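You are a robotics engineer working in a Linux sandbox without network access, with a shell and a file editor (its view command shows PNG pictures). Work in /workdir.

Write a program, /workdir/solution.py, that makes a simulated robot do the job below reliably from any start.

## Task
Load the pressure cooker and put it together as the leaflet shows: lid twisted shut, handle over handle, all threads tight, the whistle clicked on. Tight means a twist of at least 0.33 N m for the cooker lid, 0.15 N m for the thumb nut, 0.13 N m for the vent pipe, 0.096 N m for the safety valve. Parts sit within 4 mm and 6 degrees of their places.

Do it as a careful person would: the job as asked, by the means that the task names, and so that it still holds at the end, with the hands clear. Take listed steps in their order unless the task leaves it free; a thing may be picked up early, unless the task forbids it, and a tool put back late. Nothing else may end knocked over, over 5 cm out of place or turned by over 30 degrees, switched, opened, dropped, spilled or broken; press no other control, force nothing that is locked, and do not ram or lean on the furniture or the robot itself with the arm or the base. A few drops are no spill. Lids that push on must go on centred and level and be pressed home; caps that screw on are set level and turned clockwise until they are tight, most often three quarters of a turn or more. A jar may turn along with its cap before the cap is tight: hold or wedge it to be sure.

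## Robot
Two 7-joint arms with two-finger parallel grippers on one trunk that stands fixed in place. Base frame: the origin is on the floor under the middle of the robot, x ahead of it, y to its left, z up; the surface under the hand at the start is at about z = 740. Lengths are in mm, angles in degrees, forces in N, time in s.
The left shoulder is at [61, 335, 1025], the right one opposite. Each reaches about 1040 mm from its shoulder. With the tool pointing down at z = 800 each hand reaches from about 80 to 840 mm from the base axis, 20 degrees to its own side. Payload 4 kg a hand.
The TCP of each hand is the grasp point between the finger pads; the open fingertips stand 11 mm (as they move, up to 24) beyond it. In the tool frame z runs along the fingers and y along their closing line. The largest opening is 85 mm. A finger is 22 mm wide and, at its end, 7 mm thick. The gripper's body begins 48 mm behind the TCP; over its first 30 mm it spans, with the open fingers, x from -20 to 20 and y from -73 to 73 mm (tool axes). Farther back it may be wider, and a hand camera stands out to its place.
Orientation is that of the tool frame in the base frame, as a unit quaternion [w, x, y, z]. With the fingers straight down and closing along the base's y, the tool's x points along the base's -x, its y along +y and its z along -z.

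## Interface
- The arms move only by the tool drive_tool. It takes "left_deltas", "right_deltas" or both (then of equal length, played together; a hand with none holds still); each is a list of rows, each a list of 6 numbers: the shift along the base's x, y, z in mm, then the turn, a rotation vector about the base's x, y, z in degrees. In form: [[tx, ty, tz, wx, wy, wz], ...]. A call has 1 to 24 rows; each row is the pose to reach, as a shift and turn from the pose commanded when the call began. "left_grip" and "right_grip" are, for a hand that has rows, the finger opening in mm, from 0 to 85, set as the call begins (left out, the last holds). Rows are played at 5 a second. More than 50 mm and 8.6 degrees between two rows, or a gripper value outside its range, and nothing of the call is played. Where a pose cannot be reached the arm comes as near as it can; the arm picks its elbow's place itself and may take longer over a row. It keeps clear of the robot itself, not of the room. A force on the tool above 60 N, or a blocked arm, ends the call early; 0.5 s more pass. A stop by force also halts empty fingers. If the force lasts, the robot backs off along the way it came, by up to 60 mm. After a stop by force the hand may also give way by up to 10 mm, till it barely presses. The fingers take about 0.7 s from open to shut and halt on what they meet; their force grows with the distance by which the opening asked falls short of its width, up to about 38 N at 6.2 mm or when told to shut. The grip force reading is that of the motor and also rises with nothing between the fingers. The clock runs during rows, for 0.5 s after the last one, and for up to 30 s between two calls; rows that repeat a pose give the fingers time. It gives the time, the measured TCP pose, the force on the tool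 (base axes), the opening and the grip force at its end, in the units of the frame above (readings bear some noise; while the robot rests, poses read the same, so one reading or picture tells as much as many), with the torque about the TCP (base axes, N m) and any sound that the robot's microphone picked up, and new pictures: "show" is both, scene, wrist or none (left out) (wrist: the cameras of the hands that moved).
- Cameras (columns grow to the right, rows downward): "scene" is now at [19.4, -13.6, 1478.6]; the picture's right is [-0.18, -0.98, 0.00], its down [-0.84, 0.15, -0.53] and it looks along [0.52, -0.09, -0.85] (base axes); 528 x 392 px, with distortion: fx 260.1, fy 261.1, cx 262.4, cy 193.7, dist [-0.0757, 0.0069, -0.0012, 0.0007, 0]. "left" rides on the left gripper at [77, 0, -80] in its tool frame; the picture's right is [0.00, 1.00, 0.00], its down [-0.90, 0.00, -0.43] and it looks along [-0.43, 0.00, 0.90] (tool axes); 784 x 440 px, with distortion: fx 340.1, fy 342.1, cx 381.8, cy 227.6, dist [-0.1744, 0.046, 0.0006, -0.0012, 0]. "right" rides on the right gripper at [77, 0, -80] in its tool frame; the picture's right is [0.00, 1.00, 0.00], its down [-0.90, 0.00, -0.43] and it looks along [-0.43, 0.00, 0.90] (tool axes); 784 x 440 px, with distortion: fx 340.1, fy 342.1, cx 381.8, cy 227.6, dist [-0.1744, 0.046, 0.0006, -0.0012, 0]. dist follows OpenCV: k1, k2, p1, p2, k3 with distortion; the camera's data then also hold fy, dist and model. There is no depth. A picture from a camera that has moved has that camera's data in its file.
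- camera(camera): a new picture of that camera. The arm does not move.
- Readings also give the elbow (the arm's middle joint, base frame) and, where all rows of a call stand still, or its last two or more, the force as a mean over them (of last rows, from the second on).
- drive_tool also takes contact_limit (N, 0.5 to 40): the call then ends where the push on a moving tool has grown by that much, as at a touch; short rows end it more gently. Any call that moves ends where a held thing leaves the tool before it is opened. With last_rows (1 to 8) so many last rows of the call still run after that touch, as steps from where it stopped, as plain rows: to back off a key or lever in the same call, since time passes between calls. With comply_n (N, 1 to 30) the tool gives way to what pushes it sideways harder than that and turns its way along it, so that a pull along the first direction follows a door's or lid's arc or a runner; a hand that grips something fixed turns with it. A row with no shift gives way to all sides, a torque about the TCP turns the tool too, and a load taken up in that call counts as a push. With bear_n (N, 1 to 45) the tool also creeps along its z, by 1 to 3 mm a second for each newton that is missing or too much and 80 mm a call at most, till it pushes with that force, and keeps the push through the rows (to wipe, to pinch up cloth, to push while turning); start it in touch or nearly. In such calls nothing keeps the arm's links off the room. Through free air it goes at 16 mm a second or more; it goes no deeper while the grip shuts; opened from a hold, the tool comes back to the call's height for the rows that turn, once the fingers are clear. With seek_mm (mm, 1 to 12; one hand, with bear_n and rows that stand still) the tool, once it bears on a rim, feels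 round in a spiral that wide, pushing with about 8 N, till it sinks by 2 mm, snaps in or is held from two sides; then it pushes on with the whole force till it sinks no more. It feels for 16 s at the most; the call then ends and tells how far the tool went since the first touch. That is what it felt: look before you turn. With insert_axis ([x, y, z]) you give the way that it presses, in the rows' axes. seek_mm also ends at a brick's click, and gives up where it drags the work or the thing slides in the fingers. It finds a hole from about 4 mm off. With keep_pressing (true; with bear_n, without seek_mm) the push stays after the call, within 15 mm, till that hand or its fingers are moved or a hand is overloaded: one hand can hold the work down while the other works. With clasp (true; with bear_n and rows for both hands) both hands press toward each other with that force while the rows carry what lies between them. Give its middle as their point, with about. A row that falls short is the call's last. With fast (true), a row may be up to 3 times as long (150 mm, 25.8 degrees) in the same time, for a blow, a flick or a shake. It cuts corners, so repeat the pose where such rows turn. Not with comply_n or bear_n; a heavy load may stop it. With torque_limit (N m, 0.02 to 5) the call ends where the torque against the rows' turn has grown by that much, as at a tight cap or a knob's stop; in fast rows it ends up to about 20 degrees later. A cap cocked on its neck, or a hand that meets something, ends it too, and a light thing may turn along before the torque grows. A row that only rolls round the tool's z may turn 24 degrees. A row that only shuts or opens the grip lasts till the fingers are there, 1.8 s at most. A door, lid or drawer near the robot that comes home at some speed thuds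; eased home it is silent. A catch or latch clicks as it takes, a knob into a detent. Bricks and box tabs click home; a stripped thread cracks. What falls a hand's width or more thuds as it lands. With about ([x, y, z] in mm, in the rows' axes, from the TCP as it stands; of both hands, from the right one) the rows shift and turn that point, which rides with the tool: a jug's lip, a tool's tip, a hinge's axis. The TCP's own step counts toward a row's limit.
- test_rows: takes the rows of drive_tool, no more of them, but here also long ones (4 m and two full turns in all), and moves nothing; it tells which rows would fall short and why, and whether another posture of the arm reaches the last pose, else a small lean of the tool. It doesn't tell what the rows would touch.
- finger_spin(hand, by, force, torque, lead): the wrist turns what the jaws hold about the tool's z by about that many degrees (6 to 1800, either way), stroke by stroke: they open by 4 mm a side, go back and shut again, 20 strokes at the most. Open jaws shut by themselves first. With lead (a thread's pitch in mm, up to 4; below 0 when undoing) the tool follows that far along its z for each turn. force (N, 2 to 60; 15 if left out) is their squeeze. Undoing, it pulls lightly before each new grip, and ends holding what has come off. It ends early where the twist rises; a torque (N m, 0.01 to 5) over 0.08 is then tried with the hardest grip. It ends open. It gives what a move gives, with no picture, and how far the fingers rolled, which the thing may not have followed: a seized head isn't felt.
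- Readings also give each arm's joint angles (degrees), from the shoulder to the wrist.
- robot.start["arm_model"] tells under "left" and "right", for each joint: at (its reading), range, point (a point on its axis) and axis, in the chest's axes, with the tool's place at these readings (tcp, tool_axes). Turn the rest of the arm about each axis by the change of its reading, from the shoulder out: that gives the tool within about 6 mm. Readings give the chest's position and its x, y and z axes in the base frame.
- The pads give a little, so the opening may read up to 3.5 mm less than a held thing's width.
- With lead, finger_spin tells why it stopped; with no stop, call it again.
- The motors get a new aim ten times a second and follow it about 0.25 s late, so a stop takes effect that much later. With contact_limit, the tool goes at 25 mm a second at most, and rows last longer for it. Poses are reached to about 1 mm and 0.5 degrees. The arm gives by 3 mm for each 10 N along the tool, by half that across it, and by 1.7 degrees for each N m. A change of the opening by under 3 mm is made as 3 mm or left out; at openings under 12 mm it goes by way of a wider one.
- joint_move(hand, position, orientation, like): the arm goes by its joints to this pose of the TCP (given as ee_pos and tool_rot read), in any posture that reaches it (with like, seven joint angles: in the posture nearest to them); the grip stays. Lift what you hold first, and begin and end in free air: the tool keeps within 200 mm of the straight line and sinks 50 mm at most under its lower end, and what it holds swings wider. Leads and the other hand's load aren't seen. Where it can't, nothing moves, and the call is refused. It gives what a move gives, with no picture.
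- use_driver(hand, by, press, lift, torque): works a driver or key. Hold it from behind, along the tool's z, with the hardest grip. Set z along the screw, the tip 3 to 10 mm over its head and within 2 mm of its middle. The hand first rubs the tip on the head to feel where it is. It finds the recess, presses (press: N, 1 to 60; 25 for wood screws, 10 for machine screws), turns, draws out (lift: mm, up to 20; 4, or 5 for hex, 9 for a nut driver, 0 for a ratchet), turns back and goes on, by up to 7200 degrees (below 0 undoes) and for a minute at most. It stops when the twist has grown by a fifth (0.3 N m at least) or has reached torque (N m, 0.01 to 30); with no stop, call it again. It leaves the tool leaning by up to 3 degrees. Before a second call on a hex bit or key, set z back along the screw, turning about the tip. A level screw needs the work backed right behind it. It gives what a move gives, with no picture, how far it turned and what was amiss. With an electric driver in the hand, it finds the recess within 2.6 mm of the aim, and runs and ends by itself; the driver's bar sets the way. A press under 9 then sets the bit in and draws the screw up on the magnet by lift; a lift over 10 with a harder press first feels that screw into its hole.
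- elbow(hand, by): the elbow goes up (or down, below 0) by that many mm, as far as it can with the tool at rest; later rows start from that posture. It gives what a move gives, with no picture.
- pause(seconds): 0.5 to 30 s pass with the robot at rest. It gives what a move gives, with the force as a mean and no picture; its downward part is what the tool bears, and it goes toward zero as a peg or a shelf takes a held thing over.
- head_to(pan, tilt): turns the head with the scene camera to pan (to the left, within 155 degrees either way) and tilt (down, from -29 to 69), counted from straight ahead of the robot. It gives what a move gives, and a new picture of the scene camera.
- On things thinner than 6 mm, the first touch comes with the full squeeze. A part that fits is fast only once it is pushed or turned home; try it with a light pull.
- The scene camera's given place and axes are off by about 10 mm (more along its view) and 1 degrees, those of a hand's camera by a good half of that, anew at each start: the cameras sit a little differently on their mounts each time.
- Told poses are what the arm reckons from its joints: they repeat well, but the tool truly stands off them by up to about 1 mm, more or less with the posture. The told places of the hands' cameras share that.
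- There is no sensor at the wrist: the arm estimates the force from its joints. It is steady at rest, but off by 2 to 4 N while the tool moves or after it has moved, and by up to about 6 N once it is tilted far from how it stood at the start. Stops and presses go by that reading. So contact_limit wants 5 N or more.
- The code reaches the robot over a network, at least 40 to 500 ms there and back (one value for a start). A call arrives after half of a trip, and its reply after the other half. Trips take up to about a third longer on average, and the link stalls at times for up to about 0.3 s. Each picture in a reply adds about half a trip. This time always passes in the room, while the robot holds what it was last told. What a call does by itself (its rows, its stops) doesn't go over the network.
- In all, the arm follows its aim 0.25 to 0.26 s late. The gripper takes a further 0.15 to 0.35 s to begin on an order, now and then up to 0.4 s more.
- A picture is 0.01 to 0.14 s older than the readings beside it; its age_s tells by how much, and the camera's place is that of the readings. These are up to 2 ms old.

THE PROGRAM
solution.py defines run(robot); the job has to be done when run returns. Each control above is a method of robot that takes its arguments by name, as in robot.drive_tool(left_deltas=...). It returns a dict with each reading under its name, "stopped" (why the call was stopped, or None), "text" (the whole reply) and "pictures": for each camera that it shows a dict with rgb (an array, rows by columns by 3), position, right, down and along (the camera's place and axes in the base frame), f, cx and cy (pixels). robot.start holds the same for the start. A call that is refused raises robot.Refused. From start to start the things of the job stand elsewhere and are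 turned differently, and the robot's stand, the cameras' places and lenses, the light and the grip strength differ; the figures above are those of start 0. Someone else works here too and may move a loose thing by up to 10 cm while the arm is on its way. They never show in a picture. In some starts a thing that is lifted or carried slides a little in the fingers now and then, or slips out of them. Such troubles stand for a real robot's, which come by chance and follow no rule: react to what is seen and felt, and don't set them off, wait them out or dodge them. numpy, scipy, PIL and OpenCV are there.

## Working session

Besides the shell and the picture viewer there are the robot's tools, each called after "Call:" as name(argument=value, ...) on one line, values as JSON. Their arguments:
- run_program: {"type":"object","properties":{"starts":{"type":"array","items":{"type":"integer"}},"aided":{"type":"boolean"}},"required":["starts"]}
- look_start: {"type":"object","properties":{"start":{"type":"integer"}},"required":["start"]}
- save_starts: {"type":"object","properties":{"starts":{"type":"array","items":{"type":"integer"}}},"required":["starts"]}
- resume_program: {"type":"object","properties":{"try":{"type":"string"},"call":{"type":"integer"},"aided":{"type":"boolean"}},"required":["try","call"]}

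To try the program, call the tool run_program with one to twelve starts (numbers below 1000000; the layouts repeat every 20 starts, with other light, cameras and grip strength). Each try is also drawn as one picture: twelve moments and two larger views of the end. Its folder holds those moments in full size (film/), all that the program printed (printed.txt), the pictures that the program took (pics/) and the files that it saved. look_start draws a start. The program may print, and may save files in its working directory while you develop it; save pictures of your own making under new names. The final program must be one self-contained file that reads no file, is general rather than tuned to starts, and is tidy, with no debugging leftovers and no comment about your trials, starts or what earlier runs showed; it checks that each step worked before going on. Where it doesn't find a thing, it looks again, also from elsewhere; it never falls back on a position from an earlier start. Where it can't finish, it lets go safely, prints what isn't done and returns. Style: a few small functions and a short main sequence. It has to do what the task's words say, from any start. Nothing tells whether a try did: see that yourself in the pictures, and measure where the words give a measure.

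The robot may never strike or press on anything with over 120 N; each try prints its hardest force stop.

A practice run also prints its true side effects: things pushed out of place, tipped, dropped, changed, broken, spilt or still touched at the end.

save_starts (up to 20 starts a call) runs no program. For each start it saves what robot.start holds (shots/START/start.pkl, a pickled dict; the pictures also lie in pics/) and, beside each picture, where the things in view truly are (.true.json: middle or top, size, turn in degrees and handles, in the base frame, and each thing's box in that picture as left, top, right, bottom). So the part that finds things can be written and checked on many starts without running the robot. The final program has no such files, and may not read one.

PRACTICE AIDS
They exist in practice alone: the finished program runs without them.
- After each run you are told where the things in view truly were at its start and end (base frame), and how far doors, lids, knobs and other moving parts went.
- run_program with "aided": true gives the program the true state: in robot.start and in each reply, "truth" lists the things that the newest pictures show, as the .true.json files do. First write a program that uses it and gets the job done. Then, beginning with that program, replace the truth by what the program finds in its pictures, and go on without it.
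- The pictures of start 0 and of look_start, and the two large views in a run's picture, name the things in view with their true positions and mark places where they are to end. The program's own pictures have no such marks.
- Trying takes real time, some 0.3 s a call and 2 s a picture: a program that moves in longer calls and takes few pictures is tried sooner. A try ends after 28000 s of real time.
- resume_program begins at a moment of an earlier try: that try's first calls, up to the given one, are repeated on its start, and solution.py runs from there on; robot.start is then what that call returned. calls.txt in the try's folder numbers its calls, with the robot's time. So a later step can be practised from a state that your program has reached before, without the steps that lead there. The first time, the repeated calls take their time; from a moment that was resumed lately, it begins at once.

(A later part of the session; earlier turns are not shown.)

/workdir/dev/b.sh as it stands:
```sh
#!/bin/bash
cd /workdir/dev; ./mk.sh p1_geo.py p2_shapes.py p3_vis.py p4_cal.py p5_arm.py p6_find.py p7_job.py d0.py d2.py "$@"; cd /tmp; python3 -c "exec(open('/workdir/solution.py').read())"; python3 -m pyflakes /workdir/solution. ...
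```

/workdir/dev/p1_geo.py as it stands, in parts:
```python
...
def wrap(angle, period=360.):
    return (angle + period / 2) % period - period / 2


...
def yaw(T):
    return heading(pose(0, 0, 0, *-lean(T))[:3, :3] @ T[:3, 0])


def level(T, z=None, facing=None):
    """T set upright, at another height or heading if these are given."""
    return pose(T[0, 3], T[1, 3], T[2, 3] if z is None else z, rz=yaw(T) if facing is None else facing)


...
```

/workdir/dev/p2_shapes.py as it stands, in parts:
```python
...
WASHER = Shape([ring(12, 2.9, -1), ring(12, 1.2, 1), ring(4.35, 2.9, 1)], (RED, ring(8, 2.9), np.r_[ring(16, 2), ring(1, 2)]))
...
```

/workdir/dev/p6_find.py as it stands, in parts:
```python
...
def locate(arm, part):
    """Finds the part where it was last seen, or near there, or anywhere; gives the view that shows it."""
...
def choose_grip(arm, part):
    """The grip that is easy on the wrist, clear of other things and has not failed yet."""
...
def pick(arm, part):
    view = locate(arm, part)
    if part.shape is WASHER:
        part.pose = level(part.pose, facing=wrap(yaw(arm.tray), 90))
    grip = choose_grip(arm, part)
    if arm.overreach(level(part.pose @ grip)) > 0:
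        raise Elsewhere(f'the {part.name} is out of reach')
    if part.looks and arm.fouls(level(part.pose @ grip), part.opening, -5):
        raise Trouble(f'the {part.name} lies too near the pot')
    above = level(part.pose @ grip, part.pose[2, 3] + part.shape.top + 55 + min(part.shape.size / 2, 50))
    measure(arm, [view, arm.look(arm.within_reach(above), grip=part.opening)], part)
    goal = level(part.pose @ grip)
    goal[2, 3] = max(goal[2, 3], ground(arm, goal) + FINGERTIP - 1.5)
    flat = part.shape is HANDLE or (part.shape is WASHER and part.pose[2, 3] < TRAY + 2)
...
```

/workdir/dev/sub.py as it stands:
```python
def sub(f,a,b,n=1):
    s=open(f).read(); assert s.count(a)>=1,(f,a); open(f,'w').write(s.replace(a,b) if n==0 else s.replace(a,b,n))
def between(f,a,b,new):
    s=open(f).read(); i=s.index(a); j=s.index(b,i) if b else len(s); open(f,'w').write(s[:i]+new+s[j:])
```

```bash
cd /workdir; cat dev/p1_geo.py dev/p2_shapes.py; cat dev/lg.sh
```

```text
"""Loads a pressure cooker and puts it together with two arms and their hand cameras.

Poses are 4x4 matrices in the base frame (mm, degrees). A part's frame lies in the middle of its
bottom. A hand's frame lies at its TCP, with z up when the fingers point down, y along the closing
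line and the camera on the -x side.
"""
from contextlib import suppress

import cv2
import numpy as np
from numpy.linalg import inv, norm
from scipy.ndimage import gaussian_filter1d
from scipy.spatial.transform import Rotation

TABLE, TRAY, TRAVEL = 740., 744., 990.
REACH, WRIST, FINGERTIP = 726., 309.5, 23.5
CAMERA = np.array([-77., 0., 80.])
FLIP = np.diag([-1., 1., -1.])


class Failure(Exception):
    """The job cannot go on."""


class Trouble(Failure):
    """A step went wrong, but may be tried again."""


class Elsewhere(Trouble):
    """A part is out of this arm's sight or reach."""


# ---------------------------------------------------------------- geometry

def pose(x=0., y=0., z=0., rx=0., ry=0., rz=0.):
    T = np.eye(4)
    T[:3, :3], T[:3, 3] = cv2.Rodrigues(np.radians([rx, ry, rz]))[0], (x, y, z)
    return T


def apply(T, points):
    return np.asarray(points, float) @ T[:3, :3].T + T[:3, 3]


def rotvec(R):
    return Rotation.from_matrix(R).as_rotvec(degrees=True)


def heading(v):
    return np.degrees(np.arctan2(v[1], v[0]))


def wrap(angle, period=360.):
    return (angle + period / 2) % period - period / 2


def lean(T):
    """The turn about a level axis that takes the vertical to T's z."""
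    axis = np.cross([0, 0, 1], T[:3, 2])
    return axis / (norm(axis) + 1e-12) * np.degrees(np.arccos(np.clip(T[2, 2], -1, 1)))


def yaw(T):
    return heading(pose(0, 0, 0, *-lean(T))[:3, :3] @ T[:3, 0])


def level(T, z=None, facing=None):
    """T set upright, at another height or heading if these are given."""
    return pose(T[0, 3], T[1, 3], T[2, 3] if z is None else z, rz=yaw(T) if facing is None else facing)


def apart(A, B):
    return norm(A[:2, 3] - B[:2, 3])


# ---------------------------------------------------------------- what the parts look like
# An edge is a row of point, tangent and the side from which it shows (zero: from any side).

def ring(r, z, side=0, at=(0, 0)):
    a = np.linspace(0, 2 * np.pi, int(14 + r), endpoint=False)
    c, s, o = np.cos(a), np.sin(a), 0 * a
    return np.c_[r * c + at[0], r * s + at[1], o + z, -s, c, o, side * c, side * s, o]


def outline(corners, z, side=0, gap=4.):
    """The edges along a chain of corners that runs counter-clockwise."""
    rows = []
    for a, b in zip(np.array(corners[:-1], float), np.array(corners[1:], float)):
        n = max(3, int(norm(b - a) / gap))
        tx, ty = (b - a) / norm(b - a)
        rows += [[*(a + (b - a) * (i + .5) / n), z, tx, ty, 0, side * ty, -side * tx, 0] for i in range(n)]
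    return np.array(rows)


def bar(x0, x1, half, z, side=0):
    return outline([(x0, -half), (x1, -half), (x1, half), (x0, half), (x0, -half)], z, side)


def hexagon(z, side=0):
    return outline([11.5 * np.array([np.cos(a), np.sin(a)]) for a in np.radians(range(0, 361, 60))], z, side)


def moved(T, edges):
    return np.c_[apply(T, edges[:, :3]), edges[:, 3:6] @ T[:3, :3].T, edges[:, 6:] @ T[:3, :3].T]


class Shape:
    """Edges, thin bright rims, and patches (colour, points that have it, points that have not).

    A shape that is not round repeats after period degrees and has a round core to be found by first.
    sway tells by about how many degrees it may lie tilted about its x and its y; in_hand is its look between the fingers.
    For a part that has fallen over, tips holds the height of its waist before each quarter turn that stands it up.
    """

    def __init__(self, edges, *patches, rims=(), period=0, core=None, sway=(3, 3), in_hand=None, tips=()):
        self.edges, self.patches, self.period, self.core = np.vstack([*rims, *edges]), patches, period, core or self
        self.in_hand, self.tips = in_hand or self, tips
        self.is_rim = np.arange(len(self.edges)) < sum(map(len, rims))
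        r, angle = norm(self.edges[:, :2], axis=1), heading(self.edges.T)
        self.size, self.top = r.max(), self.edges[:, 2].max()
        self.sway = sway if self.size > 20 else (.1, .1)
        pieces = [r < 92, r > 92] if r.min() < 76 else [abs(wrap(angle - a)) < 13 for a in range(0, 360, 20)]
        self.hulls = [np.r_[p, p * [1, 1, 0]] for p in (self.edges[piece, :3] for piece in pieces) if len(p)]


RED, YELLOW, DARK, PALE, GREY = range(5)
SKIRT = [ring(89.3, 18.9, -1), ring(75, 18.8), ring(57.1, 27.6)]
BOSS = (-34.4, 35.9)
DOME, BRACKET = [*SKIRT, ring(14, 38.8), ring(12.2, 28.8, 0, BOSS)], bar(42, 128, 11.7, 30.9)
LID_SEAT, LID_OPEN = pose(z=116.7), 46.
HANDLE_SEAT = LID_SEAT @ pose(104, 0, 31.1)
SPOKES = [moved(pose(rz=a), outline([(50, 4), (4, 4), (4, 50)], 5)) for a in (0, 90, 180, 270)]
GRIP_BAR = [bar(-64, 88.3, 14.05, 13, -1), bar(-64, 88.3, 14.05, 0, 1)]
HOLES = [(DARK, ring(1, 13, 0, (x, 0)), ring(7, 13, 0, (x, 0))) for x in (0, -50)]
POT_HANDLE = np.vstack([outline([(98, -13), (195, -13), (195, 13), (98, 13)], z, side) for z, side in ((98, -1), (87, 1))])
POT_DARK = DARK, bar(105, 185, 6, 95), outline([(105, -24), (205, -24), (205, 24), (105, 24)], 95)
POT_RIM = [ring(87.2, 125.2, -1), ring(75, 130)]
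SEALED_RIM = [ring(86.8, 131, -1), ring(78.6, 131), ring(75, 130)]

TRAY_RIM = Shape([bar(-158.5, 158.5, 148.5, 12)])
POT = Shape([*POT_RIM, POT_HANDLE], POT_DARK, period=360, core=Shape(POT_RIM))
HANDLE_END = Shape([POT_HANDLE[POT_HANDLE[:, 0] > 140]],
                   (DARK, bar(168, 188, 7, 95), outline([(160, -24), (206, -24), (206, 24), (160, 24)], 95)))
SEALED_POT = Shape([*SEALED_RIM, POT_HANDLE], POT_DARK, period=360, core=Shape(SEALED_RIM))
TRIVET = Shape(SPOKES, rims=[ring(53.7, 17)], period=90, core=Shape([ring(53.7, 17)]),
               in_hand=Shape([*SPOKES, ring(54.7, 16.3, -1), ring(52.6, 18.5, 1), ring(54.8, 2, 1)]))
PAN = Shape([ring(55.8, 42.2, -1), ring(54.3, 43.8, 1), ring(55.1, 5.5, 1)])
DAL = Shape([], (YELLOW, ring(35, 26), ring(64, 42)), rims=[ring(54.7, 43.3)], in_hand=PAN)
RICE = Shape([], (PALE, ring(35, 26), ring(64, 42)), (GREY, ring(35, 26), ring(64, 42)), rims=[ring(54.7, 43)], in_hand=PAN)
COVER = Shape([ring(55.4, 7.3), ring(10.7, 25)], (PALE, ring(40, 7), ring(64, 7)))
GASKET = Shape([ring(86.5, 6, -1), ring(86.5, .5, 1), ring(78.5, 6, 1), ring(78.5, .5, -1)],
               (DARK, ring(82.6, 4), np.r_[ring(72, 4), ring(94, 4)]))
LID = Shape([*DOME, BRACKET], period=360, core=Shape(SKIRT))
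SHUT_RIM = Shape([moved(LID_SEAT, edges) for edges in SKIRT])
SHUT_POT = Shape([moved(LID_SEAT, edges) for edges in (*DOME, BRACKET)], period=360, core=SHUT_RIM)
HANDLED_POT = Shape([*(moved(LID_SEAT, edges) for edges in DOME), *(moved(HANDLE_SEAT, edges) for edges in GRIP_BAR)],
                    period=360, core=SHUT_RIM)
HANDLE = Shape([*GRIP_BAR, ring(3.4, 13), ring(3.4, 13, 0, (-50, 0))], *HOLES, period=360,
               core=Shape([ring(3.4, 13)], HOLES[0]), sway=(.3, 3))
NUT_FACE = (YELLOW, ring(8, 12), ring(18, 6)), (DARK, ring(1, 13), ring(8, 12))
NUT = Shape([ring(11.8, 13.2, -1), ring(11.8, 4, 1), ring(3, 13.2)], *NUT_FACE)
WASHER = Shape([ring(12, 2.9, -1), ring(12, 1.2, 1), ring(4.35, 2.9, 1)], (RED, ring(8, 2.9), np.r_[ring(16, 2), ring(1, 2)]))
VALVE_CAP = RED, np.r_[ring(1, 15.5), ring(5, 15.5)], ring(12, 12)
VALVE_BODY = YELLOW, ring(9, 11), ring(17, 6)
VALVE = Shape([hexagon(12.6, -1), hexagon(.6, 1), ring(7.7, 16, -1)], VALVE_CAP, VALVE_BODY, period=60,
              core=Shape([ring(7.7, 16)], VALVE_CAP, VALVE_BODY))
VENT_BODY = GREY, np.r_[ring(7, 12), ring(2, 30)], ring(18, 4)
VENT = Shape([hexagon(12.8), hexagon(0, 1), ring(3.7, 32.4)], VENT_BODY, period=60,
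             core=Shape([ring(10.4, 12.8), ring(3.7, 32.4)], VENT_BODY))
WHISTLE = Shape([ring(10.5, 32, -1), ring(13, 1.5, 1), ring(11.6, 23.5, 1)], (DARK, np.r_[ring(2, 33), ring(8, 33)], ring(19, 28)))

# Small parts that have fallen over. On its side, a part has its top toward x and its frame under its waist.
WAIST = 8.5


def on_side(drums, *patches):
    """A part made of drums (radius, from, to), with the streaks of light along them; the first drum bears it."""
    height, edges = drums[0][0], []
    for r, start, end in drums:
        edges += [ring(r - .5, z, 1) for z in (start, end) if r > 5]
        for z in np.arange(start + 2, end - 1, 1.5 if r < 5 else 3.5):
            edges.append(ring(r, z, 1)[::3])
            edges[-1][:, 3:6] = 0, 0, 1
    core = Shape([ring(.1, height)], (patches[0][0], ring(4, 2 * height), ring(28, height)))
    return Shape([moved(pose(-WAIST, 0, height, ry=90), rows) for rows in edges], *patches,
                 period=360, core=core, sway=(.1, .1), tips=(height,))


VALVE_FOOT = YELLOW, ring(8, 16), ring(19, 10)
FALLEN = {
    NUT: [on_side([(11.8, 4, 13.2), (6.5, 0, 4)], (YELLOW, np.r_[bar(-3, 3, 9, 18), bar(-7, -6, 4, 15)], bar(-13, 9, 15, 12))),
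          Shape([ring(11.8, 9.2, -1), ring(11.8, 0, 1), ring(6.5, 13.2), ring(3.5, 13.2)], *NUT_FACE, tips=(4.7, 11.8))],
    VALVE: [on_side([(10.5, .6, 12.6), (7.7, 12.6, 16)], (YELLOW, bar(-6, 2, 8, 16), bar(-13, 12, 15, 10)),
                    (RED, bar(5.5, 6.5, 4, 16), bar(-6, 2, 5, 20))),
            Shape([hexagon(16, -1), hexagon(3.4, 1), ring(4.5, 16)], VALVE_FOOT, period=60,
                  core=Shape([ring(4.5, 16)], VALVE_FOOT), tips=(7.5, 10.5))],
    VENT: [on_side([(10.5, 0, 12.8), (3.7, 15, 32.4)], (GREY, bar(-6, 2, 5, 20), bar(-16, 30, 17, 10)),
                   *((GREY, bar(9, 21, 1, 13), outline([(10, y), (28, y)], 10)) for y in (-8, 8)))],
    WHISTLE: [on_side([(13, 0, 23.5), (10.5, 23.5, 32)], (GREY, bar(-5, 11, 5, 25), bar(-17, 33, 20, 13)),
                      (DARK, bar(17, 23, 8, 17), bar(10, 30, 15, 17))),
              Shape([ring(13, 34), ring(4.7, 34)], (PALE, ring(9, 34), np.r_[ring(1, 34), ring(18, 34)]), tips=(25.5, 13))]}
#!/bin/bash
# lg.sh run from to hand
python3 - "$@" <<'P'
import sys,re
run,a,b,h=sys.argv[1],int(sys.argv[2]),int(sys.argv[3]),sys.argv[4]
for blk in re.split(r'^(?=#\d+ )',open(f'/workdir/runs/{run}/log.txt').read(),flags=re.M)[1:]:
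    n=int(blk.split()[0][1:])
    if a<=n<=b:
        L=blk.split('\n'); g=lambda k:next((l.split(': ',1)[1] for l in L if l.startswith(f'{h}_{k}')),'')
        ex=[l[:110] for l in L[1:] if l and not l.startswith(('clock','left','right','chest','head','taken'))]
        print(L[0].replace(h+'_','').replace("'",'').replace('drive_tool ','')[:130],'|',g('ee_pos'),'F',g('contact_force'),'T',g('torque'),'w',g('gripper_width'),*ex)
P
```

```bash
cd /workdir; dev/lg.sh 047_start142 9 16 left
```

```text
#9 {deltas: ([-6.9, 58.4, -30.7, 0.0, 0.0, 63.5], 10), grip: 38.0} | [302.4, 461.5, 816.1] F [0.1, 0.8, 2.3] T [-0.16, 0.06, 0.03] w 38.0
#10 camera {camera: left} |  F  T  w 
#11 {deltas: ([-4.4, 0.6, -35.5, -0.0, -0.0, -90.0], 14), grip: 0.0} | [298.1, 461.3, 780.6] F [-0.8, 0.8, 0.3] T [-0.25, -0.04, 0.06] w 0.0
#12 {contact_limit: 5, deltas: ([0.0, 0.0, -18.0, 0.0, 0.0, -0.0], 9)} | [298.4, 461.7, 771.0] F [-0.2, 0.4, 1.8] T [-0.11, -0.07, -0.05] w 0.0 stopped in row 7 (left hand): the force on the tool changed by as much as was asked; the commanded pose now li
#13 {bear_n: 8, deltas: ([0.4, -24.0, 0.0, 0.0, 0.0, 0.0], 10)} | [298.5, 438.2, 767.9] F [-0.8, 2.3, 1.8] T [-0.22, -0.15, -0.07] w 0.0
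#14 {deltas: ([0.0, 0.0, 40.0, -0.0, 0.0, 0.0], 2)} | [298.5, 437.6, 807.7] F [0.1, 0.6, 0.8] T [-0.14, 0.15, -0.09] w 0.0
#15 {deltas: ([0.0, 0.0, 179.0, -0.1, 0.1, 0.0], 8)} | [297.9, 437.4, 987.4] F [-1.4, 1.4, 0.0] T [-0.24, -0.25, -0.04] w 0.0
#16 {deltas: ([101.2, -37.7, 90.0, 0.0, 0.0, -60.9], 8)} | [399.7, 400.3, 1077.3] F [-0.2, 0.4, -0.4] T [-0.13, 0.13, -0.18] w 0.0
```

View /workdir/runs/047_start142/pics/406_left.png

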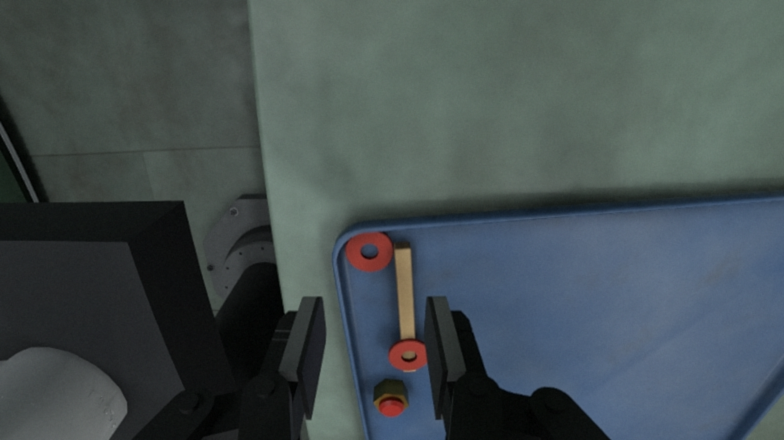

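```bash
cd /workdir/dev; diff bak043/p6_find.py p6_find.py; cp bak043/p6_find.py p6_find.py; cat > z8.py <<'E'
from sub import *
sub('p6_find.py','''    view = locate(arm, part)
    grip = choose_grip(arm, part)
''','''    view = locate(arm, part)
    if part.shape is WASHER:
        part.pose = level(part.pose, facing=wrap(yaw(arm.tray), 90))
    grip = choose_grip(arm, part)
''')
E
PYTHONPATH=. python3 z8.py; diff bak043/p6_find.py p6_find.py; diff bak043/p7_job.py p7_job.py; ./b.sh prac.py
```

```text
143,147c143,148
< def drag_clear(arm, handle, hand):
<     """Draws the handle sideways off the tray's rim, under the shut fingertips."""
<     inward = np.sign((inv(handle.pose) @ arm.tray)[1, 3]) * handle.pose[:3, 1]
<     way = inward if ground(arm, handle.pose) == TRAY else -inward
<     arm.travel(level(hand, handle.pose[2, 3] + HANDLE.top + FINGERTIP + 10), grip=0)
---
> def drag_clear(arm, part, middle):
>     """Draws a flat part sideways off the tray's rim, under the shut fingertips."""
>     inward = np.sign((inv(part.pose) @ arm.tray)[1, 3]) * part.pose[:2, 1]
>     way, easy = inward if ground(arm, part.pose) == TRAY else -inward, arm.easy_yaw(middle)
>     height = part.pose[2, 3] + part.shape.top + FINGERTIP + 10
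>     arm.travel(level(middle, height, easy - wrap(easy - yaw(part.pose), 180)), grip=0)
149c150
<     arm.drive([pose(*d * way[:2]) @ arm.aim for d in np.r_[0, 0, 0, 0, 4:25:4]], bear_n=8)
---
>     arm.drive([pose(*d * way) @ arm.aim for d in np.r_[0, 0, 0, 0, 4:25:4]], bear_n=8)
153a155,156
>     if part.shape is WASHER:
>         part.pose = level(part.pose, facing=wrap(yaw(arm.tray), 90))
163c166,167
<     if part.shape is HANDLE and clash(goal, part.opening, apply(arm.tray, TRAY_RIM.edges[:, :3])) > 0:
---
>     flat = part.shape is HANDLE or (part.shape is WASHER and part.pose[2, 3] < TRAY + 2)
>     if flat and clash(goal, part.opening, apply(arm.tray, TRAY_RIM.edges[:, :3])) > 0:
165c169
<         raise Trouble("the handle lay against the tray's rim")
---
>         raise Trouble(f"the {part.name} lay against the tray's rim")
153a154,155
>     if part.shape is WASHER:
>         part.pose = level(part.pose, facing=wrap(yaw(arm.tray), 90))
41,42c41,45
< def load(arm, pan, height, tilt, creep):
<     """Lowers a pan into the pot, leaning the hand so that its body clears the wall; let go, the pan creeps a little."""
---
> def load(arm, pan, height, tilt, short, slide):
>     """Lowers a pan into the pot, leaning the hand so that its body clears the wall.
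> 
>     The low edge of its foot dips in short of its place, and slides over before it is set down.
>     """
44c47
<         return level(pot.pose @ pot.stack, TABLE + height, facing) @ pose(y=-creep)
---
>         return level(pot.pose @ pot.stack, TABLE + height, facing)
51c54,55
<     hand = inv(arm.held @ pose(rz=-yaw(arm.held)))
---
>     hand, inward = inv(arm.held @ pose(rz=-yaw(arm.held))), seat()[:2, 1]
>     above = pose(*-short * inward, 8) @ leaning(tilt) @ hand
53,57c57,61
<     arm.go(pose(z=8) @ leaning(tilt) @ hand, step=10, swing=3, contact_limit=8)
<     arm.settle(pose(z=8) @ leaning(tilt) @ hand)
<     arm.lower(11, force=5)
<     arm.part = None
<     arm.move(pose(*3 * (tilt > 5) * seat()[:3, 1]) @ arm.aim, rest=2, grip=13)
---
>     arm.go(above, step=10, swing=3, contact_limit=8)
>     arm.settle(above)
>     arm.go(pose(z=-4.5) @ arm.aim, pose(*slide * inward, -5) @ arm.aim, step=1.5)
>     arm.lower(6, force=5)
>     arm.grip(13)
60c64
<             rim = apply(leaning(tilt * (1 - k)), [0, -55.5, 42])
---
>             rim = apply(leaning(tilt * (1 - k)), [0, -56, 42])
350c354
<     washers = [Part('washer', WASHER, 38, 24.8, around(180, 0, 19, 90), 752) for _ in range(2)]
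---
>     washers = [Part('washer', WASHER, 38, 23.8, around(180, 0, 19, 90), 752) for _ in range(2)]
367,369c371,373
<         fit(right, trivet, load, 4, 21, 2.2)
<         fit(right, dal, load, 16, 13, 1.2)
<         fit(right, rice, load, 54, 2, 0)
---
>         fit(right, trivet, load, 4, 22, 2.5, 3)
>         fit(right, dal, load, 16, 14, 2.5, 3.6)
>         fit(right, rice, load, 54, 2, .9, 0)
```

Call:
resume_program(try="043_start142", call=347, aided=true)

```text
start 142: the program ran to its end; ended at 1136 s after 105 calls; force stops 0; side effects: pc tray a is still touched; picture: runs/048_start142/film.png
truly, at the start (base frame, mm): pressure cooker middle [484.0, 18.0, 805.0], turned -75.0 degrees; ring trivet middle [348.0, -214.0, 752.0], turned -94.0 degrees; dal pan middle [506.0, -252.0, 765.0], turned -94.0 degrees; rice pan middle [343.0, -372.0, 765.0], turned -94.0 degrees; pan cover middle [367.0, 251.0, 757.0], turned -85.0 degrees; gasket middle [506.0, -252.0, 755.0], turned -94.0 degrees; lid handle middle [603.0, 207.0, 758.0], turned 88.0 degrees; fibre washer middle [317.0, 450.0, 753.0], turned -85.0 degrees; fibre washer middle [321.0, 398.0, 753.0], turned -85.0 degrees; cooker lid middle [509.0, 378.0, 770.0], turned -175.0 degrees; thumb nut middle [370.0, 452.0, 750.0], turned -85.0 degrees; thumb nut middle [374.0, 400.0, 750.0], turned -85.0 degrees; vent pipe middle [546.0, -413.0, 760.0], turned -94.0 degrees; safety valve middle [312.0, 356.0, 752.0], turned 21.0 degrees; whistle weight middle [471.0, -408.0, 761.0], turned -94.0 degrees; cooker pans tray middle [438.0, -300.0, 746.0], turned -94.0 degrees
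truly, at the end (base frame, mm): pressure cooker middle [488.0, 14.0, 805.0], turned -82.0 degrees; lid handle middle [549.0, 25.0, 894.0], turned -81.0 degrees; fibre washer middle [299.0, 462.0, 745.0], turned -112.0 degrees; fibre washer middle [321.0, 398.0, 753.0], turned -85.0 degrees; cooker lid middle [453.0, 10.0, 883.0], turned -81.0 degrees; thumb nut middle [538.0, 24.0, 907.0], turned 67.0 degrees; thumb nut middle [488.0, 16.0, 907.0], turned 169.0 degrees; vent pipe middle [546.0, -413.0, 760.0], turned -94.0 degrees; safety valve middle [312.0, 356.0, 752.0], turned 21.0 degrees; whistle weight middle [471.0, -407.0, 761.0], turned -94.0 degrees; cooker lid tray middle [452.0, 341.0, 746.0], turned -85.0 degrees; cooker pans tray middle [438.0, -300.0, 746.0], turned -94.0 degrees
the fingers met something at the washer
the fingers met something at the washer
the fingers met something at the washer
the fingers met something at the washer
the fingers met something at the washer
the fingers met something at the washer
the fingers met something at the washer
the fingers met something at the washer
the washer could not be put in place
```

```bash
cd /workdir; ls runs | sed 's/.*start//' | sort -n | uniq | tr '\n' ' '; echo; cd dev; ./b.sh; wc -l ../solution.py; du -sh ../runs; df -h /workdir | tail -1
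```

```text
0 5 6 7 12 13 18 19 21 22 27 30 31 34 38 40 45 47 51 54 58 61 62 63 64 65 66 67 68 69 70 71 72 73 74 75 76 77 78 79 80 81 82 83 84 86 87 88 92 95 102 103 104 105 106 109 110 113 118 120 127 135 141 142 143 146 148 151 153 156 159 160 162 164 165 166 167 173 176 177 178 179 180 182 185 186 193 197 198 199 
1287 ../solution.py
8.0G	../runs
/dev/vda        252G  9.5G   72G  12% /
```

Call:
run_program(starts=[200,201,203,204,207,208,209,210,211,214,218,219], aided=true)

```text
start 200: the program ran to its end; ended at 1356 s after 469 calls; force stops 0; side effects: none; picture: runs/049_start200/film.png
truly, at the start (base frame, mm): pressure cooker middle [465.0, -88.0, 805.0], turned -88.0 degrees; ring trivet middle [353.0, -303.0, 752.0], turned -91.0 degrees; dal pan middle [512.0, -334.0, 765.0], turned -91.0 degrees; rice pan middle [355.0, -461.0, 765.0], turned -91.0 degrees; pan cover middle [354.0, 150.0, 757.0], turned -86.0 degrees; gasket middle [512.0, -334.0, 755.0], turned -91.0 degrees; lid handle middle [618.0, 110.0, 757.0], turned 104.0 degrees; fibre washer middle [309.0, 351.0, 753.0], turned -86.0 degrees; fibre washer middle [312.0, 299.0, 753.0], turned -86.0 degrees; cooker lid middle [499.0, 274.0, 770.0], turned -176.0 degrees; thumb nut middle [362.0, 351.0, 750.0], turned -86.0 degrees; thumb nut middle [365.0, 299.0, 750.0], turned -86.0 degrees; vent pipe middle [559.0, -494.0, 760.0], turned -91.0 degrees; safety valve middle [331.0, 246.0, 752.0], turned -86.0 degrees; whistle weight middle [484.0, -492.0, 761.0], turned -91.0 degrees; cooker pans tray middle [447.0, -386.0, 746.0], turned -91.0 degrees
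truly, at the end (base frame, mm): pressure cooker middle [466.0, -91.0, 805.0], turned -93.0 degrees; lid handle middle [529.0, -91.0, 894.0], turned 89.0 degrees; fibre washer middle [379.0, -52.0, 887.0], turned -66.0 degrees; fibre washer middle [412.0, -88.0, 897.0], turned -92.0 degrees; cooker lid middle [430.0, -89.0, 883.0], turned -92.0 degrees; thumb nut middle [466.0, -90.0, 907.0], turned -123.0 degrees; thumb nut middle [516.0, -92.0, 907.0], turned -179.0 degrees; safety valve middle [379.0, -51.0, 898.0], turned -113.0 degrees; whistle weight middle [412.0, -88.0, 931.0], turned 21.0 degrees; cooker pans tray middle [447.0, -386.0, 746.0], turned -91.0 degrees; cooker lid tray middle [441.0, 238.0, 746.0], turned -86.0 degrees
the handle slipped from the fingers
the safety valve slipped from the fingers

start 201: the program ran to its end; ended at 1609 s after 557 calls; force stops 0; side effects: none; picture: runs/049_start201/film.png
truly, at the start (base frame, mm): pressure cooker middle [592.0, -19.0, 805.0], turned -91.0 degrees; ring trivet middle [488.0, -202.0, 752.0], turned -91.0 degrees; dal pan middle [648.0, -231.0, 765.0], turned -91.0 degrees; rice pan middle [492.0, -360.0, 765.0], turned -91.0 degrees; pan cover middle [489.0, 234.0, 757.0], turned -93.0 degrees; gasket middle [648.0, -231.0, 755.0], turned -91.0 degrees; lid handle middle [640.0, 189.0, 758.0], turned -93.0 degrees; fibre washer middle [466.0, 438.0, 753.0], turned -93.0 degrees; fibre washer middle [464.0, 386.0, 753.0], turned -93.0 degrees; cooker lid middle [647.0, 341.0, 770.0], turned 177.0 degrees; thumb nut middle [519.0, 433.0, 750.0], turned -93.0 degrees; thumb nut middle [517.0, 381.0, 750.0], turned -93.0 degrees; vent pipe middle [697.0, -390.0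, 760.0], turned -91.0 degrees; safety valve middle [476.0, 331.0, 752.0], turned -93.0 degrees; whistle weight middle [622.0, -389.0, 761.0], turned -91.0 degrees; cooker lid tray middle [586.0, 311.0, 746.0], turned -93.0 degrees
truly, at the end (base frame, mm): pressure cooker middle [585.0, 16.0, 805.0], turned -103.0 degrees; lid handle middle [646.0, 7.0, 894.0], turned -100.0 degrees; fibre washer middle [533.0, 29.0, 897.0], turned 80.0 degrees; fibre washer middle [506.0, 70.0, 888.0], turned 81.0 degrees; cooker lid middle [550.0, 25.0, 884.0], turned -101.0 degrees; thumb nut middle [634.0, 9.0, 907.0], turned 95.0 degrees; thumb nut middle [585.0, 18.0, 907.0], turned 152.0 degrees; safety valve middle [506.0, 70.0, 898.0], turned 178.0 degrees; whistle weight middle [532.0, 28.0, 931.0], turned -78.0 degrees; cooker lid tray middle [586.0, 311.0, 746.0], turned -93.0 degrees; cooker pans tray middle [583.0, -283.0, 746.0], turned -91.0 degrees
the whistle slipped from the fingers
the whistle slipped from the fingers

start 203: the program ran to its end; ended at 1298 s after 463 calls; force stops 0; side effects: none; picture: runs/049_start203/film.png
truly, at the start (base frame, mm): pressure cooker middle [610.0, -54.0, 805.0], turned -90.0 degrees; ring trivet middle [500.0, -310.0, 752.0], turned -92.0 degrees; dal pan middle [659.0, -342.0, 765.0], turned -92.0 degrees; rice pan middle [502.0, -468.0, 765.0], turned -92.0 degrees; pan cover middle [491.0, 147.0, 757.0], turned -89.0 degrees; gasket middle [659.0, -342.0, 755.0], turned -92.0 degrees; lid handle middle [644.0, 110.0, 758.0], turned -89.0 degrees; fibre washer middle [457.0, 349.0, 753.0], turned -89.0 degrees; fibre washer middle [458.0, 297.0, 753.0], turned -89.0 degrees;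 cooker lid middle [643.0, 262.0, 770.0], turned -179.0 degrees; thumb nut middle [510.0, 347.0, 750.0], turned -89.0 degrees; thumb nut middle [511.0, 295.0, 750.0], turned -89.0 degrees; vent pipe middle [706.0, -501.0, 760.0], turned -92.0 degrees; safety valve middle [438.0, 226.0, 752.0], turned 94.0 degrees; whistle weight middle [631.0, -499.0, 761.0], turned -92.0 degrees; cooker pans tray middle [594.0, -393.0, 746.0], turned -92.0 degrees
truly, at the end (base frame, mm): pressure cooker middle [567.0, -28.0, 805.0], turned -97.0 degrees; lid handle middle [629.0, -32.0, 894.0], turned -95.0 degrees; fibre washer middle [514.0, -21.0, 897.0], turned 85.0 degrees; fibre washer middle [483.0, 18.0, 887.0], turned -96.0 degrees; cooker lid middle [531.0, -23.0, 883.0], turned -95.0 degrees; thumb nut middle [567.0, -26.0, 907.0], turned 102.0 degrees; thumb nut middle [617.0, -31.0, 907.0], turned 161.0 degrees; safety valve middle [483.0, 18.0, 898.0], turned -57.0 degrees; whistle weight middle [514.0, -21.0, 931.0], turned 16.0 degrees; cooker pans tray middle [594.0, -393.0, 746.0], turned -92.0 degrees; cooker lid tray middle [583.0, 230.0, 746.0], turned -89.0 degrees

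start 204: the program ran to its end; ended at 1439 s after 463 calls; force stops 0; side effects: none; picture: runs/049_start204/film.png
truly, at the start (base frame, mm): pressure cooker middle [499.0, 81.0, 805.0], turned -102.0 degrees; ring trivet middle [386.0, -177.0, 752.0], turned -91.0 degrees; dal pan middle [546.0, -207.0, 765.0], turned -91.0 degrees; rice pan middle [390.0, -335.0, 765.0], turned -91.0 degrees; pan cover middle [393.0, 291.0, 757.0], turned -90.0 degrees; gasket middle [546.0, -207.0, 755.0], turned -91.0 degrees; lid handle middle [546.0, 253.0, 758.0], turned -90.0 degrees; fibre washer middle [361.0, 494.0, 753.0], turned -90.0 degrees; fibre washer middle [361.0, 442.0, 753.0], turned -90.0 degrees; cooker lid middle [546.0, 405.0, 770.0], turned -180.0 degrees; thumb nut middle [414.0, 491.0, 750.0], turned -90.0 degrees; thumb nut middle [414.0, 439.0, 750.0], turned -90.0 degrees; vent pipe middle [595.0, -365.0, 760.0], turned -91.0 degrees; safety valve middle [341.0, 380.0, 752.0], turned 144.0 degrees; whistle weight middle [520.0, -364.0, 761.0], turned -91.0 degrees; cooker pans tray middle [481.0, -259.0, 746.0], turned -91.0 degrees
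truly, at the end (base frame, mm): pressure cooker middle [502.0, 78.0, 805.0], turned -107.0 degrees; lid handle middle [561.0, 62.0, 894.0], turned -106.0 degrees; fibre washer middle [451.0, 93.0, 897.0], turned 73.0 degrees; fibre washer middle [428.0, 137.0, 887.0], turned 73.0 degrees; cooker lid middle [468.0, 89.0, 883.0], turned -106.0 degrees; thumb nut middle [550.0, 65.0, 907.0], turned 83.0 degrees; thumb nut middle [502.0, 79.0, 907.0], turned 132.0 degrees; safety valve middle [428.0, 138.0, 898.0], turned -7.0 degrees; whistle weight middle [450.0, 94.0, 931.0], turned -18.0 degrees; cooker lid tray middle [486.0, 373.0, 746.0], turned -90.0 degrees; cooker pans tray middle [481.0, -259.0, 746.0], turned -91.0 degrees

start 207: the program ran to its end; ended at 1477 s after 475 calls; force stops 0; side effects: none; picture: runs/049_start207/film.png
truly, at the start (base frame, mm): pressure cooker middle [563.0, -79.0, 805.0], turned -94.0 degrees; ring trivet middle [435.0, -313.0, 752.0], turned -87.0 degrees; dal pan middle [596.0, -332.0, 765.0], turned -87.0 degrees; rice pan middle [448.0, -470.0, 765.0], turned -87.0 degrees; pan cover middle [439.0, 130.0, 757.0], turned -95.0 degrees; gasket middle [596.0, -332.0, 755.0], turned -87.0 degrees; lid handle middle [705.0, 59.0, 756.0], turned 83.0 degrees; fibre washer middle [426.0, 335.0, 753.0], turned -95.0 degrees; fibre washer middle [421.0, 283.0, 753.0], turned -95.0 degrees; cooker lid middle [602.0, 229.0, 770.0], turned 175.0 degrees; thumb nut middle [478.0, 327.0, 750.0], turned -95.0 degrees; thumb nut middle [473.0, 275.0, 750.0], turned -95.0 degrees; vent pipe middle [654.0, -488.0, 760.0], turned -87.0 degrees; safety valve middle [469.0, 228.0, 752.0], turned -118.0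 degrees; whistle weight middle [579.0, -491.0, 761.0], turned -87.0 degrees; cooker lid tray middle [539.0, 203.0, 746.0], turned -95.0 degrees
truly, at the end (base frame, mm): pressure cooker middle [539.0, -65.0, 805.0], turned -101.0 degrees; lid handle middle [599.0, -76.0, 894.0], turned -101.0 degrees; fibre washer middle [486.0, -55.0, 897.0], turned 81.0 degrees; fibre washer middle [459.0, -14.0, 887.0], turned -100.0 degrees; cooker lid middle [503.0, -58.0, 883.0], turned -100.0 degrees; thumb nut middle [588.0, -73.0, 907.0], turned 97.0 degrees; thumb nut middle [539.0, -65.0, 907.0], turned 174.0 degrees; vent pipe middle [486.0, -55.0, 915.0], turned -9.0 degrees; safety valve middle [459.0, -14.0, 898.0], turned 177.0 degrees; whistle weight middle [486.0, -55.0, 931.0], turned 10.0 degrees; cooker pans tray middle [534.0, -388.0, 746.0], turned -87.0 degrees; cooker lid tray middle [539.0, 203.0, 746.0], turned -95.0 degrees

start 208: the program ran to its end; ended at 1407 s after 469 calls; force stops 0; side effects: none; picture: runs/049_start208/film.png
truly, at the start (base frame, mm): pressure cooker middle [583.0, 6.0, 805.0], turned -105.0 degrees; ring trivet middle [437.0, -223.0, 752.0], turned -91.0 degrees; dal pan middle [596.0, -254.0, 765.0], turned -91.0 degrees; rice pan middle [440.0, -381.0, 765.0], turned -91.0 degrees; pan cover middle [434.0, 238.0, 757.0], turned -90.0 degrees; gasket middle [596.0, -254.0, 755.0], turned -91.0 degrees; lid handle middle [587.0, 199.0, 758.0], turned -90.0 degrees; fibre washer middle [403.0, 442.0, 753.0], turned -90.0 degrees; fibre washer middle [403.0, 390.0, 753.0], turned -90.0 degrees; cooker lid middle [588.0, 352.0, 770.0], turned 180.0 degrees; thumb nut middle [456.0, 438.0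, 750.0], turned -90.0 degrees; thumb nut middle [456.0, 386.0, 750.0], turned -90.0 degrees; vent pipe middle [644.0, -413.0, 760.0], turned -91.0 degrees; safety valve middle [455.0, 323.0, 752.0], turned 178.0 degrees; whistle weight middle [569.0, -411.0, 761.0], turned -91.0 degrees; cooker lid tray middle [527.0, 320.0, 746.0], turned -90.0 degrees
truly, at the end (base frame, mm): pressure cooker middle [586.0, 2.0, 805.0], turned -112.0 degrees; lid handle middle [644.0, -19.0, 894.0], turned -111.0 degrees; fibre washer middle [536.0, 22.0, 897.0], turned 68.0 degrees; fibre washer middle [517.0, 68.0, 887.0], turned 68.0 degrees; cooker lid middle [552.0, 16.0, 883.0], turned -111.0 degrees; thumb nut middle [633.0, -15.0, 907.0], turned 85.0 degrees; thumb nut middle [586.0, 3.0, 907.0], turned 130.0 degrees; safety valve middle [517.0, 68.0, 898.0], turned 107.0 degrees; whistle weight middle [536.0, 22.0, 931.0], turned -2.0 degrees; cooker lid tray middle [527.0, 320.0, 746.0], turned -90.0 degrees; cooker pans tray middle [531.0, -305.0, 746.0], turned -91.0 degrees
the thumb nut was not gripped

start 209: the program ran to its end; ended at 1390 s after 467 calls; force stops 0; side effects: none; picture: runs/049_start209/film.png
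truly, at the start (base frame, mm): pressure cooker middle [589.0, 100.0, 805.0], turned -98.0 degrees; ring trivet middle [496.0, -103.0, 752.0], turned -89.0 degrees; dal pan middle [657.0, -128.0, 765.0], turned -89.0 degrees; rice pan middle [505.0, -261.0, 765.0], turned -89.0 degrees; pan cover middle [504.0, 329.0, 757.0], turned -88.0 degrees; gasket middle [657.0, -128.0, 755.0], turned -89.0 degrees; lid handle middle [658.0, 295.0, 758.0], turned -88.0 degrees; fibre washer middle [466.0, 531.0, 753.0], turned -88.0 degrees; fibre washer middle [468.0, 479.0, 753.0], turned -88.0 degrees; cooker lid middle [654.0, 447.0, 770.0], turned -178.0 degrees; thumb nut middle [519.0, 529.0, 750.0], turned -88.0 degrees; thumb nut middle [521.0, 477.0, 750.0], turned -88.0 degrees; vent pipe middle [710.0, -285.0, 760.0], turned -89.0 degrees; safety valve middle [502.0, 424.0, 752.0], turned 173.0 degrees; whistle weight middle [635.0, -286.0, 761.0], turned -89.0 degrees; cooker pans tray middle [593.0, -181.0, 746.0], turned -89.0 degrees
truly, at the end (base frame, mm): pressure cooker middle [591.0, 98.0, 805.0], turned -103.0 degrees; lid handle middle [652.0, 84.0, 894.0], turned -103.0 degrees; fibre washer middle [514.0, 152.0, 887.0], turned 59.0 degrees; fibre washer middle [539.0, 110.0, 897.0], turned 77.0 degrees; cooker lid middle [556.0, 106.0, 883.0], turned -103.0 degrees; thumb nut middle [641.0, 87.0, 907.0], turned 94.0 degrees; thumb nut middle [592.0, 98.0, 907.0], turned 136.0 degrees; safety valve middle [514.0, 152.0, 898.0], turned 55.0 degrees; whistle weight middle [539.0, 110.0, 931.0], turned -12.0 degrees; cooker lid tray middle [595.0, 413.0, 746.0], turned -88.0 degrees; cooker pans tray middle [593.0, -181.0, 746.0], turned -89.0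 degrees
the thumb nut is not where it was

start 210: the program ran to its end; ended at 1089 s after 402 calls; force stops 0; side effects: none; picture: runs/049_start210/film.png
truly, at the start (base frame, mm): pressure cooker middle [632.0, 143.0, 805.0], turned -86.0 degrees; ring trivet middle [502.0, -108.0, 752.0], turned -95.0 degrees; dal pan middle [659.0, -149.0, 765.0], turned -95.0 degrees; rice pan middle [493.0, -265.0, 765.0], turned -95.0 degrees; pan cover middle [501.0, 344.0, 757.0], turned -94.0 degrees; gasket middle [659.0, -149.0, 755.0], turned -95.0 degrees; lid handle middle [651.0, 297.0, 758.0], turned -94.0 degrees; fibre washer middle [482.0, 549.0, 753.0], turned -94.0 degrees; fibre washer middle [478.0, 497.0, 753.0], turned -94.0 degrees; cooker lid middle [661.0, 448.0, 770.0], turned 176.0 degrees; thumb nut middle [534.0, 542.0, 750.0], turned -94.0 degrees; thumb nut middle [531.0, 491.0, 750.0], turned -94.0 degrees; vent pipe middle [695.0, -311.0, 760.0], turned -95.0 degrees; safety valve middle [538.0, 426.0, 752.0], turned -44.0 degrees; whistle weight middle [620.0, -304.0, 761.0], turned -95.0 degrees; cooker lid tray middle [599.0, 420.0, 746.0], turned -94.0 degrees
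truly, at the end (base frame, mm): pressure cooker middle [607.0, 115.0, 805.0], turned -92.0 degrees; lid handle middle [669.0, 114.0, 894.0], turned -92.0 degrees; fibre washer middle [480.0, 549.0, 753.0], turned -94.0 degrees; fibre washer middle [478.0, 497.0, 753.0], turned -94.0 degrees; cooker lid middle [571.0, 117.0, 883.0], turned -91.0 degrees; thumb nut middle [534.0, 542.0, 750.0], turned -94.0 degrees; thumb nut middle [607.0, 116.0, 907.0], turned 157.0 degrees; vent pipe middle [695.0, -311.0, 760.0], turned -95.0 degrees; safety valve middle [538.0, 426.0, 752.0], turned -44.0 degrees; whistle weight middle [620.0, -304.0, 761.0], turned -95.0 degrees; cooker lid tray middle [599.0, 420.0, 746.0], turned -94.0 degrees; cooker pans tray middle [590.0, -196.0, 746.0], turned -95.0 degrees
the thumb nut has come off
the thumb nut is not where it was
the fingers met something at the thumb nut
the thumb nut is not where it was
the thumb nut is not where it was
the thumb nut is not to be seen
the thumb nut is not to be seen
the thumb nut is not where it was
Stopped, as the thumb nut could not be put in place. Not done: washer, washer, thumb nut, thumb nut, safety valve, whistle, vent pipe

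start 211: the program ran to its end; ended at 1324 s after 455 calls; force stops 0; side effects: none; picture: runs/049_start211/film.png
truly, at the start (base frame, mm): pressure cooker middle [588.0, -120.0, 805.0], turned -93.0 degrees; ring trivet middle [448.0, -358.0, 752.0], turned -87.0 degrees; dal pan middle [609.0, -378.0, 765.0], turned -87.0 degrees; rice pan middle [461.0, -516.0, 765.0], turned -87.0 degrees; pan cover middle [453.0, 165.0, 757.0], turned -88.0 degrees; gasket middle [609.0, -378.0, 755.0], turned -87.0 degrees; lid handle middle [671.0, 105.0, 758.0], turned -92.0 degrees; fibre washer middle [415.0, 367.0, 753.0], turned -88.0 degrees; fibre washer middle [417.0, 315.0, 753.0], turned -88.0 degrees; cooker lid middle [603.0, 284.0, 770.0], turned -178.0 degrees; thumb nut middle [468.0, 366.0, 750.0], turned -88.0 degrees; thumb nut middle [470.0, 314.0, 750.0], turned -88.0 degrees; vent pipe middle [667.0, -534.0, 760.0], turned -87.0 degrees; safety valve middle [466.0, 255.0, 752.0], turned 135.0 degrees; whistle weight middle [592.0, -537.0, 761.0], turned -87.0 degrees; cooker lid tray middle [544.0, 250.0, 746.0], turned -88.0 degrees
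truly, at the end (base frame, mm): pressure cooker middle [531.0, -74.0, 805.0], turned -98.0 degrees; lid handle middle [593.0, -80.0, 894.0], turned -96.0 degrees; fibre washer middle [448.0, -27.0, 887.0], turned 84.0 degrees; fibre washer middle [478.0, -66.0, 897.0], turned -95.0 degrees; cooker lid middle [495.0, -69.0, 883.0], turned -97.0 degrees; thumb nut middle [581.0, -79.0, 907.0], turned 100.0 degrees; thumb nut middle [531.0, -73.0, 907.0], turned 173.0 degrees; safety valve middle [448.0, -27.0, 898.0], turned 61.0 degrees; whistle weight middle [477.0, -66.0, 931.0], turned 13.0 degrees; cooker pans tray middle [548.0, -434.0, 746.0], turned -87.0 degrees; cooker lid tray middle [544.0, 250.0, 746.0], turned -88.0 degrees

start 214: the program ran to its end; ended at 1341 s after 475 calls; force stops 0; side effects: none; picture: runs/049_start214/film.png
truly, at the start (base frame, mm): pressure cooker middle [667.0, 90.0, 805.0], turned -101.0 degrees; ring trivet middle [539.0, -119.0, 752.0], turned -91.0 degrees; dal pan middle [698.0, -149.0, 765.0], turned -91.0 degrees; rice pan middle [542.0, -277.0, 765.0], turned -91.0 degrees; pan cover middle [544.0, 322.0, 757.0], turned -91.0 degrees; gasket middle [698.0, -149.0, 755.0], turned -91.0 degrees; lid handle middle [696.0, 281.0, 758.0], turned -91.0 degrees; fibre washer middle [516.0, 526.0, 753.0], turned -91.0 degrees; fibre washer middle [515.0, 474.0, 753.0], turned -91.0 degrees; cooker lid middle [699.0, 433.0, 770.0], turned 179.0 degrees; thumb nut middle [569.0, 522.0, 750.0], turned -91.0 degrees; thumb nut middle [568.0, 470.0, 750.0], turned -91.0 degrees; vent pipe middle [747.0, -308.0, 760.0], turned -91.0 degrees; safety valve middle [526.0, 403.0, 752.0], turned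 74.0 degrees; whistle weight middle [672.0, -306.0, 761.0], turned -91.0 degrees; cooker pans tray middle [633.0, -201.0, 746.0], turned -91.0 degrees
truly, at the end (base frame, mm): pressure cooker middle [600.0, 111.0, 805.0], turned -103.0 degrees; lid handle middle [662.0, 99.0, 894.0], turned -102.0 degrees; fibre washer middle [548.0, 124.0, 897.0], turned 78.0 degrees; fibre washer middle [523.0, 166.0, 887.0], turned 77.0 degrees; cooker lid middle [566.0, 120.0, 883.0], turned -103.0 degrees; thumb nut middle [601.0, 112.0, 907.0], turned 93.0 degrees; thumb nut middle [650.0, 101.0, 907.0], turned 135.0 degrees; safety valve middle [523.0, 166.0, 898.0], turned -4.0 degrees; whistle weight middle [548.0, 124.0, 931.0], turned -14.0 degrees; cooker lid tray middle [638.0, 402.0, 746.0], turned -91.0 degrees

start 218: the program ran to its end; ended at 1496 s after 473 calls; force stops 0; side effects: none; picture: runs/049_start218/film.png
truly, at the start (base frame, mm): pressure cooker middle [524.0, -8.0, 805.0], turned -77.0 degrees; ring trivet middle [431.0, -227.0, 752.0], turned -91.0 degrees; dal pan middle [591.0, -257.0, 765.0], turned -91.0 degrees; rice pan middle [435.0, -385.0, 765.0], turned -91.0 degrees; pan cover middle [471.0, 238.0, 757.0], turned -82.0 degrees; gasket middle [591.0, -257.0, 755.0], turned -91.0 degrees; lid handle middle [653.0, 176.0, 746.0], turned -83.0 degrees; fibre washer middle [411.0, 434.0, 753.0], turned -82.0 degrees; fibre washer middle [418.0, 383.0, 753.0], turned -82.0 degrees; cooker lid middle [607.0, 372.0, 770.0], turned -172.0 degrees; thumb nut middle [464.0, 439.0, 750.0], turned -82.0 degrees; thumb nut middle [471.0, 387.0, 750.0], turned -82.0 degrees; vent pipe middle [639.0, -416.0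, 760.0], turned -91.0 degrees; safety valve middle [377.0, 310.0, 748.0], turned 70.0 degrees; whistle weight middle [564.0, -415.0, 761.0], turned -91.0 degrees; cooker lid tray middle [552.0, 332.0, 746.0], turned -82.0 degrees
truly, at the end (base frame, mm): pressure cooker middle [527.0, -9.0, 805.0], turned -83.0 degrees; lid handle middle [589.0, 1.0, 894.0], turned -82.0 degrees; fibre washer middle [473.0, -16.0, 897.0], turned 99.0 degrees; fibre washer middle [434.0, 14.0, 887.0], turned 100.0 degrees; cooker lid middle [492.0, -13.0, 883.0], turned -82.0 degrees; thumb nut middle [577.0, -1.0, 907.0], turned 113.0 degrees; thumb nut middle [527.0, -8.0, 907.0], turned -154.0 degrees; vent pipe middle [474.0, -16.0, 915.0], turned 8.0 degrees; safety valve middle [435.0, 15.0, 898.0], turned -103.0 degrees; whistle weight middle [474.0, -16.0, 931.0], turned 29.0 degrees; cooker pans tray middle [526.0, -309.0, 746.0], turned -91.0 degrees; cooker lid tray middle [552.0, 332.0, 746.0], turned -82.0 degrees
the handle lay against the tray's rim

start 219: the program ran to its end; ended at 1338 s after 446 calls; force stops 0; side effects: none; picture: runs/049_start219/film.png
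truly, at the start (base frame, mm): pressure cooker middle [485.0, -16.0, 805.0], turned -76.0 degrees; ring trivet middle [350.0, -265.0, 752.0], turned -82.0 degrees; dal pan middle [513.0, -268.0, 765.0], turned -82.0 degrees; rice pan middle [379.0, -420.0, 765.0], turned -82.0 degrees; pan cover middle [332.0, 239.0, 757.0], turned -90.0 degrees; gasket middle [513.0, -268.0, 755.0], turned -82.0 degrees; lid handle middle [545.0, 188.0, 758.0], turned 102.0 degrees; fibre washer middle [300.0, 442.0, 753.0], turned -90.0 degrees; fibre washer middle [300.0, 390.0, 753.0], turned -90.0 degrees; cooker lid middle [485.0, 353.0, 770.0], turned 180.0 degrees; thumb nut middle [353.0, 439.0, 750.0], turned -90.0 degrees; thumb nut middle [353.0, 387.0, 750.0], turned -90.0 degrees; vent pipe middle [586.0, -417.0, 760.0], turned -82.0 degrees; safety valve middle [316.0, 326.0, 752.0], turned -90.0 degrees; whistle weight middle [512.0, -428.0, 761.0], turned -82.0 degrees; cooker lid tray middle [425.0, 321.0, 746.0], turned -90.0 degrees
truly, at the end (base frame, mm): pressure cooker middle [488.0, -18.0, 805.0], turned -81.0 degrees; lid handle middle [549.0, -8.0, 894.0], turned -81.0 degrees; fibre washer middle [435.0, -27.0, 897.0], turned 85.0 degrees; fibre washer middle [395.0, 4.0, 887.0], turned 99.0 degrees; cooker lid middle [452.0, -24.0, 883.0], turned -81.0 degrees; thumb nut middle [537.0, -10.0, 907.0], turned 116.0 degrees; thumb nut middle [488.0, -18.0, 907.0], turned 161.0 degrees; safety valve middle [395.0, 4.0, 898.0], turned -162.0 degrees; whistle weight middle [435.0, -27.0, 931.0], turned 32.0 degrees; cooker lid tray middle [425.0, 321.0, 746.0], turned -90.0 degrees; cooker pans tray middle [457.0, -330.0, 746.0], turned -82.0 degrees
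```

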